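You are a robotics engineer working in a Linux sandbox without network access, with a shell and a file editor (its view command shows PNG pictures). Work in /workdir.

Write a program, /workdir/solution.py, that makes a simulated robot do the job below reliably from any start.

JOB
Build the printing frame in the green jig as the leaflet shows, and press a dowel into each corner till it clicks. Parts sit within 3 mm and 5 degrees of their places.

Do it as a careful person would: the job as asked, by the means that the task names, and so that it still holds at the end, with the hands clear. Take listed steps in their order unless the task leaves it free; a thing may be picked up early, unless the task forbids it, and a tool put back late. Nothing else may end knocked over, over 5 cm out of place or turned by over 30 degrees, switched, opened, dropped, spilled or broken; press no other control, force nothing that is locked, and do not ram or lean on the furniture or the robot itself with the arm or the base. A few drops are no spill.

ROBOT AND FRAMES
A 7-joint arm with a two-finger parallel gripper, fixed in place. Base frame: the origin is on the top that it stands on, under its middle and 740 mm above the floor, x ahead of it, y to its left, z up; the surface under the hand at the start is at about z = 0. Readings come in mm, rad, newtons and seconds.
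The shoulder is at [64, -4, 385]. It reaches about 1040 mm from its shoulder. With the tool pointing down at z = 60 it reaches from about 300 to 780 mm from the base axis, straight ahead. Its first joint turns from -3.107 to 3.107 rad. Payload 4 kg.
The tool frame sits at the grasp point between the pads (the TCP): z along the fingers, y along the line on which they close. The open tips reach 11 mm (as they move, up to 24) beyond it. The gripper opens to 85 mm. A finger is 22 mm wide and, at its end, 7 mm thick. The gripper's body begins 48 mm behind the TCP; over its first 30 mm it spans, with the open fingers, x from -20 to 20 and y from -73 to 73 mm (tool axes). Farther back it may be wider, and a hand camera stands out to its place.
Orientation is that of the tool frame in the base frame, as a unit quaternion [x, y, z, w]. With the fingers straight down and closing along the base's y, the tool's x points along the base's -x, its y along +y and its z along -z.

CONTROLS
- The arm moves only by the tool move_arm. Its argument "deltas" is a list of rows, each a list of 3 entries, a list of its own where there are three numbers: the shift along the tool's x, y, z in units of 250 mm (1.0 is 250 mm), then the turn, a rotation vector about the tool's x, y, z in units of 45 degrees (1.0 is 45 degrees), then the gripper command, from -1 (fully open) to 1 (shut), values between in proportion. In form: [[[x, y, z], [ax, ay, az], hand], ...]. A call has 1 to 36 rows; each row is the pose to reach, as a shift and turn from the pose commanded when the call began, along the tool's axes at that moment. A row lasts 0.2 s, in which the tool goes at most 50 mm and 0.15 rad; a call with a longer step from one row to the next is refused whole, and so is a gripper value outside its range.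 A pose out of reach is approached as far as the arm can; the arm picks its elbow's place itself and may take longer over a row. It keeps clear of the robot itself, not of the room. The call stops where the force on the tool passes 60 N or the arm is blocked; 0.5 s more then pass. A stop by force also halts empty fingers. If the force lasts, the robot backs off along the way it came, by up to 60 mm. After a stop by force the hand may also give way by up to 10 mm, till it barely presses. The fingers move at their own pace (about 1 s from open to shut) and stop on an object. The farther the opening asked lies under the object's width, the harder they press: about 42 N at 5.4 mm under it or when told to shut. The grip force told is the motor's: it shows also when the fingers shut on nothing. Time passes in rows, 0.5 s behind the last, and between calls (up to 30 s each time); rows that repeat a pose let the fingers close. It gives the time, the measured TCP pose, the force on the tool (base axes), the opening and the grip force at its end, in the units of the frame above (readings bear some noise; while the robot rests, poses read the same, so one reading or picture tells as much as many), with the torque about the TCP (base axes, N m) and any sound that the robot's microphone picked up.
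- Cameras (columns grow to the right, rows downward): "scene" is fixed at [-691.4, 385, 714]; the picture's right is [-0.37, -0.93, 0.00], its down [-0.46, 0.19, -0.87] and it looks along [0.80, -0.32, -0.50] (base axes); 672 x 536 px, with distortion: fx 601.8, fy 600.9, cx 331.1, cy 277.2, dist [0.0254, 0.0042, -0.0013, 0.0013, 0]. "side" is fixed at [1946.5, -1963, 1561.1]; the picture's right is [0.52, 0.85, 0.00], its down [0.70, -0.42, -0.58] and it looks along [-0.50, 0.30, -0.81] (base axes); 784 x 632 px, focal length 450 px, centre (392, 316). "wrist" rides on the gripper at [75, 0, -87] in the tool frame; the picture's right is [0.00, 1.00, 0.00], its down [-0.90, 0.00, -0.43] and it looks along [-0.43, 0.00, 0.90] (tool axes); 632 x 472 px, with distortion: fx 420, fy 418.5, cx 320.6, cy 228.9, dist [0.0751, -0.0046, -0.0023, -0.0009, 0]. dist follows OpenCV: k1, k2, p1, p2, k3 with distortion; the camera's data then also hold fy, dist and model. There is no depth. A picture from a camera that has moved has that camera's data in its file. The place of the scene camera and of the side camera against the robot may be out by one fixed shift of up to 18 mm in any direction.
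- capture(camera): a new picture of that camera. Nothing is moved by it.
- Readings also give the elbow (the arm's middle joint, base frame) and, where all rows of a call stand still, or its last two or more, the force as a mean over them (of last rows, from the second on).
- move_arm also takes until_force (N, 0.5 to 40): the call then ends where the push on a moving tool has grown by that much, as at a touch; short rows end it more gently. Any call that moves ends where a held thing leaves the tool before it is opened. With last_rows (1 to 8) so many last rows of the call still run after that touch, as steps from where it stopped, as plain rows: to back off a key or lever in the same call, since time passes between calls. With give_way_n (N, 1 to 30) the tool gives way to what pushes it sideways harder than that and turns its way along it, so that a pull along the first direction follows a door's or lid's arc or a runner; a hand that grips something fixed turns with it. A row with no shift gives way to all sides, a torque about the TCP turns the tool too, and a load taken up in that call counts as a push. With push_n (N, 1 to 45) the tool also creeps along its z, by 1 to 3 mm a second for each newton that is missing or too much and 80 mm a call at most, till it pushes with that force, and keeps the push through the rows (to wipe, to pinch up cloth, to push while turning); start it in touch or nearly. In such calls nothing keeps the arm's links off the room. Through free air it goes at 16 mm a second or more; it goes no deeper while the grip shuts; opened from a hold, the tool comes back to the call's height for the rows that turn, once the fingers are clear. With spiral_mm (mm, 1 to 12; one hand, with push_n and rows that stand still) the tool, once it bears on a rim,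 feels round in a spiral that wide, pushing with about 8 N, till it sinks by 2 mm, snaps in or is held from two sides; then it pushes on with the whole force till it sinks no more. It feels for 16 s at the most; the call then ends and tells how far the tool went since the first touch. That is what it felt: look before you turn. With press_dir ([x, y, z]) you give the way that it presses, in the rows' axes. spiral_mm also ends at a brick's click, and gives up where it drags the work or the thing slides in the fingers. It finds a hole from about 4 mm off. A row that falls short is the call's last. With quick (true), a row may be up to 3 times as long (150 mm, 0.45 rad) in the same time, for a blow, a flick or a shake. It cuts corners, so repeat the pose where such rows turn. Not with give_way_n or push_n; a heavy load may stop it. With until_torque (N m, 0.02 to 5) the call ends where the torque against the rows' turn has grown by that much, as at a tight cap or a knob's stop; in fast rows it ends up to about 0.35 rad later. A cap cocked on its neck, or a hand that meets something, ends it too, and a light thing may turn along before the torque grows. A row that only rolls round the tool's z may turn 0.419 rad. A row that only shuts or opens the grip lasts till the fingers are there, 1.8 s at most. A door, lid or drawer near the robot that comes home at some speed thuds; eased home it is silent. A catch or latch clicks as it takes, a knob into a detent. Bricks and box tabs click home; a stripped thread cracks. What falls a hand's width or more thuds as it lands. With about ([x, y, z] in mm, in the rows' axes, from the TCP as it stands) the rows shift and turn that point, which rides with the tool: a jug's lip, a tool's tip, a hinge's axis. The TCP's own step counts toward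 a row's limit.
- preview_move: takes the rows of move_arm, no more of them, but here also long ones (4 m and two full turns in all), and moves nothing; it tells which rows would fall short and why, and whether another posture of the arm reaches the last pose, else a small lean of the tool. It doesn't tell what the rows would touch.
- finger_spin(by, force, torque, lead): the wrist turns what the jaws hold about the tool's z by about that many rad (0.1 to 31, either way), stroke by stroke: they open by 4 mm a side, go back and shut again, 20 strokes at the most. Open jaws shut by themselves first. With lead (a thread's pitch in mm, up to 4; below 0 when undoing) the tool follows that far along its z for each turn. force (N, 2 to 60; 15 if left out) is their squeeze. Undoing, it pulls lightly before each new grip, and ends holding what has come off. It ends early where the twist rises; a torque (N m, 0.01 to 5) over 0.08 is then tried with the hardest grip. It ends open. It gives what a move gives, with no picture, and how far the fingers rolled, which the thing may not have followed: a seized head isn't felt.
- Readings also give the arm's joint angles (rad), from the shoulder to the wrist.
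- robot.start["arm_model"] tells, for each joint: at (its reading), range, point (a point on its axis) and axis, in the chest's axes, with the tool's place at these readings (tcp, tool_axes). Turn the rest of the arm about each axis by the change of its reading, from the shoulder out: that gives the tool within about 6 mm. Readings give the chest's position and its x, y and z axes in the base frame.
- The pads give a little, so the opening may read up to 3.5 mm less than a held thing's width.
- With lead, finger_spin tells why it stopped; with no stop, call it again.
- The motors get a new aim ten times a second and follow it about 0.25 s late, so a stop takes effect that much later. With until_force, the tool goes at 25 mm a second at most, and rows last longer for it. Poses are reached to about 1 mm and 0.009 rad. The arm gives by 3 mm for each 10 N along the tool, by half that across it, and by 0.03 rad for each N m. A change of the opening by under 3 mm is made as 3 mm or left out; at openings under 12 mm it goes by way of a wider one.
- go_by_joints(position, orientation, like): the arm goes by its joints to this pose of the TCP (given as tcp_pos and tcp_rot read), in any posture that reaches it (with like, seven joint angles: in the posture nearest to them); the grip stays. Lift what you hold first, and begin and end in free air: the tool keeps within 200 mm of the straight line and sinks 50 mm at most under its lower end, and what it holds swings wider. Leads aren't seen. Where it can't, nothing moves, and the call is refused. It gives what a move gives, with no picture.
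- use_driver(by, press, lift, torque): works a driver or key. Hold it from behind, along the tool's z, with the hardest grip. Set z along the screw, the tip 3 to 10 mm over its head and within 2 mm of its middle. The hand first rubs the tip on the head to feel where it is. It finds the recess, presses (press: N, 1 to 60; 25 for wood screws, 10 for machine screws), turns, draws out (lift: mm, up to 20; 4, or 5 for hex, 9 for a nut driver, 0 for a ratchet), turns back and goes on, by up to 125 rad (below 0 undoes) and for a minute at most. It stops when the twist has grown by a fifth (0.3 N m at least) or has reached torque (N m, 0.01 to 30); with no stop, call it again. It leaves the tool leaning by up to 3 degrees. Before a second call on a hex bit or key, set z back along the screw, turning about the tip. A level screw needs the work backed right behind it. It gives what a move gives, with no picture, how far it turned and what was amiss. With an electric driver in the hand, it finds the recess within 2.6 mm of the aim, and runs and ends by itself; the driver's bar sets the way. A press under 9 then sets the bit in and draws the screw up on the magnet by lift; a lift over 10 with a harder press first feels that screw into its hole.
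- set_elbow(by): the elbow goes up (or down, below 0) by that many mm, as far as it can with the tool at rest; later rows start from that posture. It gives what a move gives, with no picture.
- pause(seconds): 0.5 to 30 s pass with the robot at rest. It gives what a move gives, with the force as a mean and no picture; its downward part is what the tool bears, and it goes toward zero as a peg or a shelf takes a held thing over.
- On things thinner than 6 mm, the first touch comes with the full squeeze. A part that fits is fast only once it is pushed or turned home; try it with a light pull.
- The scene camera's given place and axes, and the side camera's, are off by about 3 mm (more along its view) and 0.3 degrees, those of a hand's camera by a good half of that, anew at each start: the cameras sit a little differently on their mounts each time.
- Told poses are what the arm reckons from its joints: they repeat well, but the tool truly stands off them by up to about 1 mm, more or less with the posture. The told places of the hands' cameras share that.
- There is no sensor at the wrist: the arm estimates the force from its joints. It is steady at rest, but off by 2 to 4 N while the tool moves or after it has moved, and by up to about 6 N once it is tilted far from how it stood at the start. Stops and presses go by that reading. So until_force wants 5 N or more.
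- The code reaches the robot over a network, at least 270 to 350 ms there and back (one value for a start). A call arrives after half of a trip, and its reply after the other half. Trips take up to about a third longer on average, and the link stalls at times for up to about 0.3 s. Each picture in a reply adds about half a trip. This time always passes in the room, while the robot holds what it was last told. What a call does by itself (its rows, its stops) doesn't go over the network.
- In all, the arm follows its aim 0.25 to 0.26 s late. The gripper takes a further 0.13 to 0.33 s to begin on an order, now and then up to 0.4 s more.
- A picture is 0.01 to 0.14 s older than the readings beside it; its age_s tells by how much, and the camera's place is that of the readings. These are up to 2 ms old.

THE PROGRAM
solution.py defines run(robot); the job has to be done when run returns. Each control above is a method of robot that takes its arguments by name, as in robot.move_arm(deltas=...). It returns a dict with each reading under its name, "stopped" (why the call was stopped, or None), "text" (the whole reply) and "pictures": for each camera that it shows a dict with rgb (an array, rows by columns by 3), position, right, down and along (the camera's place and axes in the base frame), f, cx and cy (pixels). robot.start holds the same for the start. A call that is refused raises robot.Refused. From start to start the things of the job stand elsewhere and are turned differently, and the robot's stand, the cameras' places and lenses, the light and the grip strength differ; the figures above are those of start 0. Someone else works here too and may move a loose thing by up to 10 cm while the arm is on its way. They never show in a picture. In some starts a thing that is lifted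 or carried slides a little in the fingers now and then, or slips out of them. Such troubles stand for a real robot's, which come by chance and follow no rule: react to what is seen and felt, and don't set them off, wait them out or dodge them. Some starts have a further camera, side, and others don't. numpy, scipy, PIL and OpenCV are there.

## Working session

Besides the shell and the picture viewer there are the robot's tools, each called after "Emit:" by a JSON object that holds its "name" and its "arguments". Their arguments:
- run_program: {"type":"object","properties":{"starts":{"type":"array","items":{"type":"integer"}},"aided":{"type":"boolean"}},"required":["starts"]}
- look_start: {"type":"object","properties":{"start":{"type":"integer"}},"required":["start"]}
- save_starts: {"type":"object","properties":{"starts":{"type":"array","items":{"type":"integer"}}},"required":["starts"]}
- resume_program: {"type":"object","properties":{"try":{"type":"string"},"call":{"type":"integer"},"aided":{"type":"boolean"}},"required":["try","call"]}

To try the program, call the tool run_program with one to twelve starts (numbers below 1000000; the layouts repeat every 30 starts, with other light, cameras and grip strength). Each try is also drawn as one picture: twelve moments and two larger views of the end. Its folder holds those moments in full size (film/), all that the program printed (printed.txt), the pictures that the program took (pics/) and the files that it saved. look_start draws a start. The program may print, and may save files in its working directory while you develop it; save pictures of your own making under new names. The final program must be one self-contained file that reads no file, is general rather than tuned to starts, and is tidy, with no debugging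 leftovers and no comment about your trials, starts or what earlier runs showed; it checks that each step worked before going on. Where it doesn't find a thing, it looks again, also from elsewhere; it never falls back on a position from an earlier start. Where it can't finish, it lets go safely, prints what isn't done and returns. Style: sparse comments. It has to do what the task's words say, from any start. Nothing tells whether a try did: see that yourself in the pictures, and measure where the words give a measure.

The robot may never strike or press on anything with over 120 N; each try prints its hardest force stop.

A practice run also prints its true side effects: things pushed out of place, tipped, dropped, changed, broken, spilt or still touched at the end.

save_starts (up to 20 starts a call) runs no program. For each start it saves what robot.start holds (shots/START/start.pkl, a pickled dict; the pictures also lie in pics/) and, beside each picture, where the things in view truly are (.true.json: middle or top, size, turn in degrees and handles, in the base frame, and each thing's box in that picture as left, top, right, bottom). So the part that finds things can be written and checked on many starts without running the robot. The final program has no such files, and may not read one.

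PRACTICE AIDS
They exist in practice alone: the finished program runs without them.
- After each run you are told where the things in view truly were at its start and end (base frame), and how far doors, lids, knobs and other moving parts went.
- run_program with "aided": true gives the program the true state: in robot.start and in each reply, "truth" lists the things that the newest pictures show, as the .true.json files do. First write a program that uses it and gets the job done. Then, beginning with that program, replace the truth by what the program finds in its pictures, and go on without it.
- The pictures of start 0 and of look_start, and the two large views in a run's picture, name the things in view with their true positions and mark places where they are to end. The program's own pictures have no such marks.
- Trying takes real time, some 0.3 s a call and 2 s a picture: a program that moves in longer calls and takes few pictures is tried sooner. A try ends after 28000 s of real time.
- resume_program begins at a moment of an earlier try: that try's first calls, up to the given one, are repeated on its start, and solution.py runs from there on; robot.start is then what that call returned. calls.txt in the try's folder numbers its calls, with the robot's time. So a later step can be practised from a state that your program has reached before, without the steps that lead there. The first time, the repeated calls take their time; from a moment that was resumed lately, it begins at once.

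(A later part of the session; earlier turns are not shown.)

```bash
cd /workdir && ls && ls src && wc -l src/*.py && cat build.py && tail -60 solution.py
```

```text
G.sh
L.sh
build.py
dev.py
e1.py
e2.py
e3.py
e4.py
e5.py
ed.py
exp_common.py
keep
lay.py
lib.py
main_bars.py
main_dev.py
main_full.py
mont.py
o1.txt
o2.txt
o3.err
o3.txt
pic.sh
pics
px.npz
runs
shots
sol_026.py
sol_028.py
solution.py
src
src_014
src_025
start0
t1.py
t10.py
t11.py
t12.py
t13.py
t14.py
t15.py
t16.py
t17.py
t18.py
t19.py
t2.py
t3.py
t4.py
t5.py
t6.py
t7.py
t8.py
t9.py
truth.json
v
00_head.py
10_parts.py
20_kin.py
25_plan.py
30_arm.py
40_view.py
45_fit.py
50_find.py
60_look.py
70_hands.py
75_bars.py
80_dowels.py
90_main.py
   107 src/00_head.py
   200 src/10_parts.py
    83 src/20_kin.py
   186 src/25_plan.py
   117 src/30_arm.py
   119 src/40_view.py
   128 src/45_fit.py
   350 src/50_find.py
   243 src/60_look.py
   223 src/70_hands.py
   154 src/75_bars.py
   347 src/80_dowels.py
   159 src/90_main.py
  2416 total
"""usage: build.py dev|final"""
import ast,glob,re,sys
src=''
for f in sorted(glob.glob('/workdir/src/*.py')):
    s=open(f).read().strip('\n'); src+=('\n\n\n' if src else '')+s
src+='\n'
if sys.argv[1]=='dev':
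    lib=open('/workdir/lib.py').read().split('\n',3)[3]
    out=src+'\nimport glob,time,json,os\n'+lib+'''
_run=run
def run(robot):
    global LOGF
    LOGF=open('log.txt','w'); t=time.time()
    _run(Counted(robot))
    LOGF.close(); T=[l[8:].strip() for l in open('log.txt') if l.startswith('TROUBLE')]
    print('troubles',T[:6],len(T),'real %d s'%(time.time()-t))
'''
    open('/workdir/solution.py','w').write(out)
else:
    lines=src.split('\n'); drop=set()
    for n in ast.walk(ast.parse(src)):
        if isinstance(n,ast.Expr) and isinstance(n.value,ast.Call) and getattr(n.value.func,'id','') in ('log','note_view','save_state'):
            drop|=set(range(n.lineno-1,n.end_lineno))
    out='\n'.join(l for i,l in enumerate(lines) if i not in drop)
    tree=ast.parse(out); lines=out.split('\n')
    for n in ast.walk(tree):
        if isinstance(n,ast.ExceptHandler) and n.name and not any(isinstance(m,ast.Name) and m.id==n.name for m in ast.walk(n)):
            lines[n.lineno-1]=lines[n.lineno-1].replace(' as '+n.name,'')
    open(sys.argv[2] if len(sys.argv)>2 else '/workdir/solution.py','w').write('\n'.join(lines))
SHAPES={'long bar':LONG,'short bar':SHORT,'dowel':DOWEL}
def save_state(b,name):
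    a=b.arm; pp=lambda p:(p.shape.name,p.T)
    pickle.dump(dict(start=b.robot.start,calls=b.robot.calls,error=b.camera.error,greys=b.camera.greys,leaflet=b.leaflet.T,room=[(x.T,x.half,x.radius) for x in b.planner.room],
      jig=b.jig.T,rack=b.rack and b.rack.T,laid=[(SLOTS.index(k),v.T) for k,v in b.laid.items()],loose=[pp(p) for p in b.loose],aim=a.aim,opening=a.opening,reply=a.reply,
      held=a.held and (pp(a.held),a.held.width)),open('state_%s.pkl'%name,'wb'))
    log('STATE',name,'call',b.robot.calls)
def load_state(cls,robot,f):
    d=pickle.load(open(f,'rb')); r=Counted(robot,d['calls']); r.start=d['start']; b=cls(r); a=b.arm
    b.camera.error=d['error']; b.camera.greys=d['greys']; b.leaflet=Part(LEAFLET,d['leaflet']); b.planner.room=[Box(*x) for x in d['room']]
    b.jig=Part(JIG,d['jig']); b.rack=None if d['rack'] is None else Part(RACK,d['rack']); b.laid={SLOTS[k]:Part(SLOTS[k].shape,T) for k,T in d['laid']}
    b.loose=[Part(SHAPES[n],T) for n,T in d['loose']]; a.note(d['reply']); a.aim=d['aim']; a.opening=d['opening']
    if d['held']: a.held=Held(SHAPES[d['held'][0][0]],inv(d['held'][0][1]),d['held'][1])
    return b
def resumed(cls,robot,f,calls=None,opening=None):
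    now=robot.start; b=load_state(cls,robot,f)
    if calls: b.robot.calls=calls; b.arm.note(now); b.arm.aim=b.arm.T.copy(); b.arm.opening=b.arm.width if opening is None else opening
    return b
def truth(b,name='',cam='scene'):
    r=b.robot.capture(camera=cam)
    for t in r.get('truth',[]):
        if name in t['name']: log('    TRUE',t['name'],t['centre'],t['yaw'],t['tilt'],t.get('foot_top_z'))

_run=run
def run(robot):
    global LOGF
    LOGF=open('log.txt','w'); t=time.time()
    _run(Counted(robot))
    LOGF.close(); T=[l[8:].strip() for l in open('log.txt') if l.startswith('TROUBLE')]
    print('troubles',T[:6],len(T),'real %d s'%(time.time()-t))

def run(robot):
    global LOGF
    LOGF=open('log.txt','w')
    b=load_state(Builder,robot,'/workdir/runs/028_start76/state_bars.pkl')
    def attempt(name,f):
        log('#####',name)
        try: f(); print(name,'ok')
        except Trouble as why: print(name,'trouble:',why); b.doubts.append(b.arm.T[:2,3].copy())
        print('   loose',[p.at.round() for p in b.loose],'laid',len(b.laid),'home',len(b.home),'held',bool(b.arm.held))
    def take(slot):
        for _ in range(4):
            try:
                if b.doubts: b.recover()
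                if b.fetch(b.locate(DOWEL),setting_grips,lambda h:b.hole_goals(slot,h)): return
                b.fetch(b.locate(DOWEL),shifting_grips,lambda h:b.spare_places(DOWEL)); b.lay_down(b.regrip_places())
            except Trouble as why: print('take:',why)
    attempt('scan',lambda:b.scan(around((580,330),170)))
    attempt('draw',lambda:b.draw_out(max(b.loose_dowels(),key=lambda p:p.at[1])))
    S=slots_for(DOWEL)
    take(S[0]); attempt('stand_clear',b.stand_clear)
    take(S[0]); attempt('set',lambda:b.set_dowel(S[0])); del b.laid[S[0]]
    b.doubts.append(b.jig.at[:2]); attempt('recover adopts',b.recover)
    attempt('press',lambda:b.step(b.missing()))
    take(S[2])
    over=[lying(*(b.hole(S[2])+5*UP),y) for y in turns(360,30)]
    attempt('lay over hole',lambda:b.lay_down(over))
    b.loose=[p for p in b.loose if p.at[2]<40]; b.note_standing(S[2])
    attempt('press lying',lambda:b.step(b.missing()))
    b.work(); print('missing',len(b.missing()))
```

```bash
cd /workdir && cat src/90_main.py src/80_dowels.py
```

```text
# ---------------------------------------------------------------- the job

class Builder(Dowels):
    """Works through the leaflet's steps, and looks again whenever one fails."""

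    def __init__(self, robot):
        super().__init__(robot)
        self.doubts, self.failed, self.served = [], [], []

    def missing(self):
        return [slot for slot in SLOTS if slot not in (self.home if slot.shape is DOWEL else self.laid)]

    def build(self):
        self.take_stock(self.survey())
        self.work()

    def work(self):
        """Goes on till all is done, or one part has taken too many attempts."""
        attempts = [0] * (len(SLOTS) + 1)
        while max(attempts) < 18 and (self.missing() or self.doubts):
            attempts[len(self.missing())] += 1
            try:
                if self.doubts:
                    self.recover()
                if self.missing():
                    self.step([slot for slot in self.missing() if slot.shape is self.missing()[0].shape])
            except Trouble as why:
                log("TROUBLE", why)
                print("Looking again:", why)
                self.doubts.append(self.arm.T[:2, 3].copy())

    def step(self, slots):
        shape = slots[0].shape
        log("=====", shape.name, [slot.at for slot in slots])
        standing = [slot for slot in slots if slot in self.laid]
        if standing:
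            self.press_dowel(standing[0])
            return self.inspect()
        parts = self.locate(shape)
        for slot in sorted(slots, key=self.served.count):
            if shape is DOWEL and self.fetch(parts, setting_grips, lambda held: self.hole_goals(slot, held)):
                self.served.append(slot)
                return self.set_dowel(slot)
            if shape is not DOWEL and self.fetch(parts, bar_grips, lambda held: self.bar_goals(slot)):
                self.served.append(slot)
                self.put_bar(slot)
                if not self.wanted(SHORT):
                    save_state(self, "bars")
                    self.scan_dowels()
                return
        places = self.regrip_places() if shape is DOWEL else self.spare_places(shape)
        if self.fetch(parts, shifting_grips if shape is DOWEL else bar_grips, lambda held: places):
            return self.lay_down(places)
        part = min(parts, key=self.failures)
        self.failed.append(part.at)
        if shape is DOWEL and self.failures(part) > 1:
            return self.draw_out(part)
        self.loose = [other for other in self.loose if other not in parts]
        self.doubts += [other.at[:2] for other in parts]
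        raise Trouble("no grip reaches a " + shape.name)

    def failures(self, part):
        return sum(norm(part.at - at) < 15 for at in self.failed)

    def fetch(self, parts, grips, goals):
        """Takes up the part that is easiest to take and bring to one of the goals; False where none can be."""
        def choose(part):
            return self.choose(part, grips(part), goals)

        choices = [(choice, part) for choice, part in zip(map(choose, parts), parts) if choice]
        if not choices:
            return False
        choice, part = min(choices, key=lambda c: c[0][0] + self.failures(c[1]) + norm(c[1].at - self.jig.at) / 200)
        try:
            (self.take_dowel if part.shape is DOWEL else self.take_bar)(part, choice, lambda: choose(part))
        except Trouble:
            self.failed.append(part.at)
            self.failed_grips.append(self.last_grip)
            self.doubts.append(part.at[:2])
            raise
        return True

    def scan_dowels(self):
        spots = np.array([part.at[:2] for part in self.loose_dowels()])
        if len(spots):
            self.scan(np.array([spots.min(0) - 50, spots.max(0) + 50]))

    def locate(self, shape):
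        """The loose parts of a shape; searches where none is known."""
        def known():
            return [part for part in self.loose if part.shape is shape]

        areas = self.search_areas(shape)
        while not known():
            area = next(areas, None)
            if area is None:
                raise Trouble("no " + shape.name + " is to be found")
            self.scan(area)
        return known()

    def search_areas(self, shape):
        if self.rack and shape is not LONG:
            yield around(apply(self.rack.T, (20, 0, 0)), 160)
        yield around(self.jig.at, 200)
        views = self.sweep((130, 85, 45, 5, -35))
        yield from self.wooden_areas(views)
        for view in views * (shape is DOWEL):
            for area in blots([view], WORKSPACE, 8, pinkness, self.screens() + self.frame_boxes(), 90, 3.0):
                if self.within_reach(area.mean(0)):
                    yield around(area.mean(0), 90)
        places = [xy for xy in grid(np.arange(-300, 900, 200), np.arange(-500, 900, 200)) if self.within_reach(xy)]
        for xy in sorted(places, key=lambda xy: norm(xy - self.jig.at[:2]))[:14]:
            yield around(xy, 140)

    def recover(self):
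        """Frees the hand, and looks at the jig and wherever something went wrong."""
        self.back_off()
        if self.arm.held:
            self.put_away()
        self.take_note(self.inspect(), around(self.jig.at, 240))
        while self.doubts:
            xy = self.doubts[-1]
            self.doubts = [other for other in self.doubts if norm(other - xy) > 90]
            if norm(xy - self.jig.at[:2]) > 140:
                self.scan(around(xy, 170))

    def put_away(self):
        """Lays the held part at a spare place, else back where it came from."""
        held = self.arm.held
        (self.gauge_dowel if held.shape is DOWEL else self.gauge_bar)(self.look(self.jig_corners(), 400))
        choices = [self.spare_places(held.shape), self.spare_places(DOWEL, upright=True) * (held.shape is DOWEL)]
        self.lay_down(next((places for places in choices if self.legs_for(held, places)), [held.source]))

    def stand_clear(self):
        """Sets down whatever is held, if need be right where it is, and rises."""
        with suppress(Trouble):
            self.back_off()
            if self.arm.held:
                self.put_away()
        with suppress(Trouble):
            if self.arm.held:
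                held, self.arm.held = self.arm.held, None
                self.arm.touch(raised(self.arm.aim, -self.arm.aim[2, 3]), 6)
                self.arm.grip(held.release)
            self.back_off()


def run(robot):
    builder = Builder(robot)
    try:
        builder.build()
    except Trouble as why:
        print("Stopped:", why)
    if builder.missing():
        builder.stand_clear()
    for slot in builder.missing():
        print("Not done: the %s at x %.0f, y %.0f mm in the jig" % (slot.shape.name, *slot.at[:2]))


# ---------------------------------------------------------------- dowels

DOWEL_WIDTH = 2 * DOWEL_RADIUS
LENGTHWISE = turn(y=-np.pi / 2)
PRESS_LIMIT = 52.0

# Where to try for a hole, ahead of the tool and beside it; the camera judges the first less well.
PECKS = [(0, 0), (-1.8, 0), (1.8, 0), (-0.9, 1.6), (0.9, -1.6), (0.9, 1.6), (-0.9, -1.6), (-3.6, 0), (3.6, 0),
         (-2.7, 1.6), (2.7, -1.6), (2.7, 1.6), (-2.7, -1.6), (-5.4, 0), (5.4, 0)]


def setting_grips(dowel):
    """Grips that leave one end free for the hole; in the fingers, the dowel's z points away from that end."""
    grips = []
    if stands(dowel.T):
        for yaw, pitch, opening in grid(turns(360, 22.5), np.array([0, -15, 15, -30, 30, -45, 45]) * DEG, [26, 19]):
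            tool = shift(z=3 - 4 * abs(np.sin(pitch))) @ fingertips(pitch, DOWEL_WIDTH)
            grips.append(Grip(abs(pitch) + (opening < 20), turn(z=yaw) @ tool, opening, Held(DOWEL, tool, DOWEL_WIDTH)))
        return grips
    for pitch, corner, opening, flip in grid(np.array([45, 50, 40, 35]) * DEG, [-9.5, -11.5], [26, 19], [0, np.pi]):
        tool = shift(corner + 11 * np.cos(pitch), 0, -DOWEL_RADIUS) @ fingertips(pitch, DOWEL_WIDTH)
        cost = 6 * abs(pitch - 45 * DEG) + 0.4 * (corner < -10) + (opening < 20)
        held = Held(DOWEL, LENGTHWISE @ turn(z=np.pi) @ tool, DOWEL_WIDTH)
        grips.append(Grip(cost, LENGTHWISE @ turn(z=flip) @ tool, opening, held))
    return grips


def shifting_grips(dowel):
    return setting_grips(dowel) if stands(dowel.T) else lying_grips()


@lru_cache(maxsize=1)
def lying_grips():
    """Grips that only serve to move a lying dowel: by its sides, or by its ends where it lies against something."""
    grips = []
    for ends, pitch, offset, lift in grid([0, 1], np.array([0, -15, 15, -30, 30]) * DEG, np.arange(-20, 21, 4), [0, 2.5]):
        width = DOWEL_LENGTH if ends else DOWEL_WIDTH
        tool = turn(z=ends * np.pi / 2) @ shift(offset, 0, lift - DOWEL_RADIUS) @ fingertips(pitch, width)
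        touched = 2.8 * circle(12)[:, [2, 0, 1]] if ends else span(-15, 15, 1.5)[:, None] * (1, 0, 0) - UP
        x, _, z = apply(inv(tool), touched).T
        cover = np.mean((np.abs(x) < 11) & (z < tip_reach(width)))
        if cover > 0.3:
            cost = 1.5 * abs(pitch) + 0.02 * abs(offset) + 4 * (1 - cover) + 0.3 * lift + 1.2 * ends
            held = Held(DOWEL, LENGTHWISE @ tool, width)
            for play, flip, skew in grid([15, 8], [0, np.pi], np.array([0, -10, 10, -20, 20][:3 if ends else 5]) * DEG):
                opening = width + play + (DOWEL_WIDTH if ends else 22) * abs(np.sin(skew))
                grips.append(Grip(cost + (play < 10) + 6 * abs(skew), LENGTHWISE @ turn(z=flip + skew) @ tool, opening, held))
    return grips


def free_length(held):
    """How far the dowel stands out beyond the pads."""
    corners = grid([-11, 11], [0], [tip_reach(DOWEL_WIDTH)])
    return apply(inv(held.T), corners)[:, 2].min() + DOWEL_LENGTH / 2


def set_depth(held):
    return min(free_length(held) - 1.5, 10.5)


class Dowels(Bars):
    """Sets the dowels and presses them home."""

    def __init__(self, robot):
        super().__init__(robot)
        self.home = set()

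    def inspect(self, expected=()):
        view = super().inspect(expected)
        for slot in slots_for(DOWEL):
            if slot in self.laid and slot not in self.home:
                self.note_standing(slot)
        return view

    def take_note(self, view, area):
        """A loose dowel that stands in a corner's hole counts as set."""
        super().take_note(view, area)
        for slot in self.open_corners():
            for dowel in self.loose_dowels():
                if stands(dowel.T) and norm((dowel.at - self.hole(slot))[:2]) < 4:
                    self.loose.remove(dowel)
                    self.note_standing(slot)

    def note_standing(self, slot):
        self.laid[slot] = Part(DOWEL, inv(self.jig.T) @ pose(self.hole(slot) + 5 * UP))

    def hole(self, slot, view=None):
        """The middle of a corner's hole at the top of the frame, as last seen or as the view shows it (else None)."""
        bar = next(bar for bar in slots_for(SHORT) if bar.at[0] == slot.at[0])
        T = self.in_jig(bar).T
        if view:
            boxes = self.screens() + self.boxes(but=[bar, slot]) + self.carried(view)
            fit = refind(SHORT, T, [view], (1.5, 1.5, 0.4, 0.1, 0.1, 0.3), boxes, 0.65)
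            log("sight hole", fit.share, fit.count, (inv(T) @ fit.T)[:3, 3], np.degrees(rotvec(inv(T) @ fit.T)))
            if fit.share < 0.5:
                return None
            T = fit.T
        holes = apply(T, [(s * SHORT.hole_at, 0, BAR_HEIGHT / 2) for s in (-1, 1)])
        return np.r_[holes[norm(holes - self.in_jig(slot).at).argmin(), :2], FRAME_TOP]

    def hole_goals(self, slot, held):
        centre = self.hole(slot) + (DOWEL_LENGTH / 2 - set_depth(held)) * UP
        return [pose(centre) @ turn(z=yaw) for yaw in turns(360, 22.5)]

    def regrip_places(self):
        """Spare places from which a dowel can well be taken by one end."""
        boxes, rated = self.boxes(), []
        for T in self.spare_places(DOWEL):
            grips = [grip for grip in setting_grips(Part(DOWEL, T)) if grip.cost < 0.1]
            legs = [self.leg(T @ grip.tool, (grip.opening, None), (DOWEL_WIDTH, grip.held), boxes) for grip in grips]
            if any(legs):
                rated.append((min(leg.cost.min() for leg in legs if leg), T))
            if len(rated) >= 8:
                break
        return [T for _, T in sorted(rated, key=lambda place: place[0])]

    def take_dowel(self, dowel, choice, choose):
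        def refit(views):
            others = [box for other in self.loose_dowels() if other is not dowel for box in other.boxes]
            return fit_dowel(dowel.T, views, self.screens() + others, self.boxes(but=self.loose_dowels()), 3.5)

        grip, leg = self.approach(dowel, choice, choose, refit, 45)
        growth = (tip_reach(grip.held.width) - tip_reach(grip.opening)) * -leg.T[2, 2]
        self.arm.path(leg.way_in[:2])
        touched = self.arm.touch(leg.way_in[2], 8) or self.arm.touch(raised(leg.T, 4), 8)
        touched = touched or (not stands(dowel.T) and self.arm.touch(raised(leg.T, -4 - growth), 6, 1.5))
        log("touch at", touched, self.arm.T[:3, 3] - leg.T[:3, 3], growth)
        if touched and self.arm.T[2, 3] + growth - leg.T[2, 3] > 2.8:
            raise Trouble("the fingers met something beside the dowel")
        if not touched or growth > 0.8:
            self.arm.line(raised(self.arm.aim, growth) if touched else leg.T, 3)
        self.close_on(dowel, grip)
        self.arm.path(leg.way_out[1:], 12)
        self.check_hold()

    def draw_out(self, dowel):
        """Draws a dowel that leaves no room for a grip into the open, with the shut fingers on its back."""
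        boxes, hand, options = self.boxes(but=[dowel]), hand_spheres(0, fine=True), []
        for yaw, side, length in grid(turns(360, 15), [0, -3, 3, -6, 6], [30, 60, 100, 140]):
            ahead = turn(z=yaw)[:3, 0]
            T = pose(dowel.at + DOWEL_RADIUS * UP) @ turn(z=yaw) @ shift(y=side) @ fingertips(0, 0)
            x, y, z = dowel.at + length * ahead
            room = min(clearance(np.array([(x, y, max(z, 9), 0)]), boxes, -np.inf),
                       clearance(np.array([(x, y, 60, 50)]), self.planner.fixed(), -np.inf), 30)
            cost = abs(side) / 6 + length / 100 - room / 8 - 3 * abs(ahead @ dowel.T[:3, 2]) + self.tried(T)
            options.append((cost, T, pose(length * ahead)))
        for _, T, way in sorted(options, key=lambda option: option[0]):
            if least_gap(hand, [T, way @ T], boxes + self.planner.fixed(), 6) < 1:
                continue
            for tool in (T, T @ turn(z=np.pi)):
                leg, last = (self.leg(P, (0, None), (0, None), boxes) for P in (tool, way @ tool))
                if leg and last:
                    self.failed_grips.append(T)
                    self.arm.open(0)
                    self.enter([leg])
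                    self.arm.path(leg.way_in[1:-1], 15)
                    if self.arm.touch(raised(tool, -3), 6, 2):
                        self.arm.line(raised(self.arm.aim, -2), 2)
                    drawn = self.arm.line(way @ self.arm.aim, 5, until_force=15)
                    self.arm.path([raised(self.arm.aim, 10)] + last.way_out[2:] * drawn, 15)
                    self.back_off()
                    return self.scan(around(dowel.at + way[:3, 3] / 2, 130))
        raise Trouble("no grip reaches a dowel")

    def gauge_dowel(self, view):
        """Measures how the dowel sits in the fingers, which hide all of it but its ends."""
        def fit(along, ahead, lengthwise, pitch):
            fit = Fit(DOWEL, T @ shift(z=along), [view], (ahead, 0.4, lengthwise, 0.7, pitch, 0.01), (), (3, 2, 1.5, 1, 0.8))
            fit.share = fit.count / max(len(fit.matches[0].expected), 9) * held.can_be(inv(view.tool) @ fit.T)
            return fit

        self.check_hold()
        held = self.arm.held
        T = view.tool @ held.T
        best = first = fit(0, 1, 1, 0.6) if stands(held.source) else fit(0, 0.15, 1.5, 0.6)
        if first.share < 0.7:
            slid = [fit(along, 3, 3, 8) for along in (0, -4, 4, -8, 8)]
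            best = max([first] + slid, key=lambda f: f.share - 0.15 * (f is not first))
        log("gauge dowel", best.share, best.count, (inv(T) @ best.T)[:3, 3], np.degrees(rotvec(inv(T) @ best.T)), first.share)
        if best.share > 0.6:
            held.T = inv(view.tool) @ best.T

    def set_dowel(self, slot):
        """Stands the held dowel in a corner's hole."""
        held, self.arm.clicked = self.arm.held, False
        for _ in range(3):
            legs = self.legs_for(held, self.hole_goals(slot, held)) if set_depth(held) > 6 else []
            if not legs:
                break
            leg, planned = self.enter(legs), held.T
            view = self.snap()
            self.gauge_dowel(view)
            hole = self.hole(slot, view)
            if hole is None:
                self.inspect()
                continue
            if norm(rotvec(inv(planned) @ held.T)) > 5 * DEG or norm((held.T - planned)[:3, 3]) > 3:
                continue
            depth = set_depth(held)
            goal = pose(hole + (DOWEL_LENGTH / 2 - depth) * UP, (leg.T @ planned)[:3, :3]) @ inv(held.T)
            log("aim change", goal[:3, 3] - leg.T[:3, 3], depth)
            self.arm.path([goal @ inv(leg.T) @ T for T in leg.way_in[1:-1]], 15)
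            if self.find_hole(goal, depth):
                self.match_holes(slot)
                self.let_go(leg)
                self.note_standing(slot)
                return
            self.arm.path(leg.way_in[-2::-1], 15)
            break
        raise Trouble("the dowel did not go into its hole")

    def find_hole(self, goal, depth):
        """Dabs the dowel down lightly at and round the goal till it sinks in. It is lifted between, so as to drag nothing."""
        beside = goal[:3, 1]
        ahead = np.cross(UP, beside)
        for a, b in PECKS:
            T = pose(a * ahead + b * beside) @ goal
            above, dab = raised(T, depth + 4), raised(T, depth - 4.5)
            way = [raised(self.arm.aim, above[2, 3] - self.arm.aim[2, 3]), above]
            self.arm.rows(trace([self.arm.aim] + way, 6)[1:] + between(above, dab, 1.8) + [dab])
            self.check_hold()
            log("peck", a, b, self.arm.T[:3, 3] - dab[:3, 3], self.arm.force)
            if self.arm.T[2, 3] - dab[2, 3] < 1.9:
                self.arm.line(T, 1.5, dwell=1)
                log("left", self.arm.T[:3, 3] - T[:3, 3], self.arm.force)
                return self.arm.T[2, 3] - T[2, 3] < 2.5
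        return False

    def match_holes(self, slot):
        """Draws the short bar along by the dowel in the fingers, till its hole lies over that of the long bar."""
        bar = next(bar for bar in slots_for(LONG) if bar.at[1] == slot.at[1])
        holes, upper = apply(self.in_jig(bar).T, [(s * LONG.hole_at, 0, 0) for s in (-1, 1)]), self.hole(slot)
        way = (holes[norm(holes - upper).argmin()] - upper) * (1, 1, 0)
        log("match", way)
        if norm(way) > 1.2:
            self.arm.line(pose(way) @ self.arm.aim, 1)

    def centre_dowel(self, slot):
        """Takes a dowel that stands on the rim of the lower hole by its head, and feels for that hole."""
        self.inspect()
        upper, boxes, legs = self.hole(slot), self.boxes(but=[slot]), []
        for yaw, pitch in grid(turns(360, 30), np.array([0, -15, 15, -30, 30]) * DEG):
            T = pose(upper + 8 * UP) @ turn(z=yaw) @ fingertips(pitch, DOWEL_WIDTH)
            legs.append(self.leg(T, (26, None), (26, None), boxes, 70))
        self.arm.open(26)
        leg = self.enter([leg for leg in legs if leg])
        seen = self.hole(slot, self.snap())
        if seen is None:
            raise Trouble("the corner is not to be seen")
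        way = [pose(seen - upper) @ T for T in leg.way_in]
        self.arm.path(way[:-1], 15)
        if self.arm.touch(way[-1], 8):
            raise Trouble("the fingers met something beside the dowel")
        self.arm.grip(0)
        there = abs(self.arm.width - DOWEL_WIDTH) < 3
        if there:
            self.match_holes(slot)
            level = self.arm.aim
            for radius in (1.5, 2.5, 3.5):
                self.arm.wiggle(raised(level, -3.5), radius)
                log("centre", radius, self.arm.T[:3, 3] - level[:3, 3], self.arm.force)
                if self.arm.T[2, 3] < level[2, 3] - 2:
                    break
        self.arm.grip(26)
        self.arm.path(way[-2::-1], 15)
        if not there:
            self.miss_dowel(slot)
        self.inspect()

    def miss_dowel(self, slot):
        del self.laid[slot]
        raise Trouble("the dowel does not stand in its hole")

    def press_legs(self, slot):
        """Legs that bring the shut fingers, as upright as may be, to the top of a dowel that is home."""
        top, boxes, legs = self.hole(slot) + (DOWEL_TOP - FRAME_TOP) * UP, self.boxes(but=[slot]), []
        for tilt in np.array([0, 8, 16, 24, 30]) * DEG:
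            for yaw, side in grid(turns(360, 30), [-1, 1] if tilt else [0]):
                T = pose(top) @ turn(z=yaw) @ DOWNWARD @ turn(y=side * tilt) @ shift(z=-tip_reach(0))
                leg = self.leg(T, (0, None), (0, None), boxes, 70)
                if leg:
                    leg.cost += 5 * tilt
                    legs.append(leg)
            if min((leg.cost.min() for leg in legs), default=9) < 5 * tilt + 1.5:
                break
        return legs

    def dowel_stands(self, slot, hole, view):
        """Whether the view shows a dowel standing in a corner's hole."""
        boxes = self.screens() + self.boxes(but=[slot])
        fits = [fit_dowel(shift(*hole[:2], slot.at[2] + above), [view], boxes, []) for above in (0, 6, 10)]
        log("sight dowel", [(round(fit.share, 2), fit.T[:3, 3] - hole) for fit in fits])
        return max(fit.share for fit in fits) > 0.4

    def press_dowel(self, slot):
        """Presses a standing dowel with the shut fingers till it clicks."""
        for _ in range(3):
            felt = self.try_press(slot)
            if self.arm.clicked:
                self.home.add(slot)
                self.laid[slot], self.arm.clicked = slot, False
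                return
            if not felt:
                self.miss_dowel(slot)
            self.centre_dowel(slot)
        raise Trouble("the dowel did not click")

    def try_press(self, slot):
        """False where the fingers feel nothing as high as a standing dowel."""
        legs = self.press_legs(slot)
        if not legs:
            raise Trouble("the dowel cannot be reached from above")
        self.arm.open(0)
        leg = self.enter(legs)
        view = self.snap()
        hole = self.hole(slot, view)
        if hole is None or not self.dowel_stands(slot, hole, view):
            view = self.inspect()
            if not self.dowel_stands(slot, self.hole(slot), view):
                self.miss_dowel(slot)
            raise Trouble("the corner is not where it was")
        home = pose(hole - self.hole(slot)) @ leg.T
        self.arm.path([raised(home, 22)], 15)
        felt = self.arm.touch(raised(home, -5), 6, 3) and self.arm.T[2, 3] > home[2, 3] - 1
        log("press touch", felt, hole - self.hole(slot), self.arm.T[:3, 3] - home[:3, 3], self.arm.force)
        if felt:
            self.push(home[2, 3])
        self.arm.line(raised(self.arm.T, 8), 8)
        self.arm.path([raised(home, 22)] + leg.way_out[2:])
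        return felt

    def push(self, home):
        """Bears down ever harder, giving way sideways, till it clicks; home is the tool's height then.

        A dowel that stays high stands on the rim of the lower hole, and is not forced.
        """
        start, rest = self.arm.T[:3, 3], self.arm.force
        for step in (6, 4, 3, 3) + (2,) * 10:
            aside = (0.2 * (self.arm.force - rest) + 0.4 * (start - self.arm.T[:3, 3])) * (1, 1, 0)
            moved = self.arm.line(pose(aside - step * UP) @ self.arm.aim, 1.5, dwell=2)
            above = self.arm.T[2, 3] - home
            limit = 16 if self.arm.clicked else PRESS_LIMIT if above < 7 else 28
            if not moved or above < -4 or self.arm.force[2] > limit:
                break
        log("pushed", self.arm.clicked, above, self.arm.force)
```

Emit:
{"name": "resume_program", "arguments": {"try": "028_start76", "call": 138}}

```text
start 76: the program ran to its end; ended at 975 s after 306 calls; force stops 0; side effects: none; picture: runs/029_start76/film.png
truly, at the start (base frame, mm): frame jig middle [325.0, 290.0, 16.0], turned 0.0 degrees; long frame bar middle [9.0, 352.0, 18.0], turned 84.0 degrees; short frame bar middle [632.0, 334.0, 18.0], turned 94.0 degrees; long frame bar middle [75.0, 345.0, 18.0], turned 84.0 degrees; short frame bar middle [710.0, 298.0, 18.0], turned 97.0 degrees; beech dowel middle [515.0, 323.0, 5.0], turned -137.0 degrees; beech dowel middle [565.0, 435.0, 5.0], turned 67.0 degrees; frame leaflet middle [382.0, 548.0, 133.0], turned -2.0 degrees; long bar board middle [42.0, 348.0, 3.0], turned -6.0 degrees
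truly, at the end (base frame, mm): frame jig middle [325.0, 290.0, 16.0], turned 0.0 degrees; long frame bar middle [325.0, 377.0, 33.0], turned 0.0 degrees; short frame bar middle [190.0, 291.0, 33.0], turned 90.0 degrees; long frame bar middle [325.0, 204.0, 33.0], turned 0.0 degrees; short frame bar middle [461.0, 290.0, 33.0], turned 90.0 degrees; beech dowel middle [461.0, 376.0, 40.0], turned -142.0 degrees; beech dowel middle [190.0, 377.0, 41.0], turned 126.0 degrees; beech dowel middle [190.0, 205.0, 41.0], turned -99.0 degrees; beech dowel middle [462.0, 204.0, 41.0], turned -8.0 degrees; frame leaflet middle [382.0, 548.0, 133.0], turned -2.0 degrees; long bar board middle [42.0, 348.0, 3.0], turned -6.0 degrees; dowel board middle [648.0, 291.0, 9.0], turned 7.0 degrees
scan ok
   loose [array([515., 324.,  15.]), array([564., 435.,   5.]), array([538., 268.,   5.]), array([674., 212.,  11.])] laid 4 home 0 held False
draw ok
   loose [array([515., 322.,   5.]), array([675., 211.,  11.]), array([539., 268.,   5.]), array([567., 434.,   5.])] laid 4 home 0 held False
stand_clear ok
   loose [array([379., 291.,  26.]), array([516., 324.,   5.]), array([675., 211.,  11.]), array([567., 434.,   5.])] laid 4 home 0 held False
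set ok
   loose [array([516., 324.,   5.]), array([675., 211.,  11.]), array([567., 434.,   5.])] laid 5 home 0 held False
recover adopts ok
   loose [array([515., 325.,   5.]), array([675., 211.,  11.]), array([567., 434.,   5.])] laid 5 home 0 held False
press ok
   loose [array([515., 325.,   5.]), array([675., 211.,  11.]), array([567., 434.,   5.])] laid 5 home 1 held False
lay over hole ok
   loose [array([516., 324.,   5.]), array([463., 207.,  50.]), array([567., 434.,   5.])] laid 5 home 1 held False
press lying trouble: the dowel does not stand in its hole
   loose [array([516., 324.,   5.]), array([567., 434.,   5.])] laid 5 home 1 held False
missing 0
```

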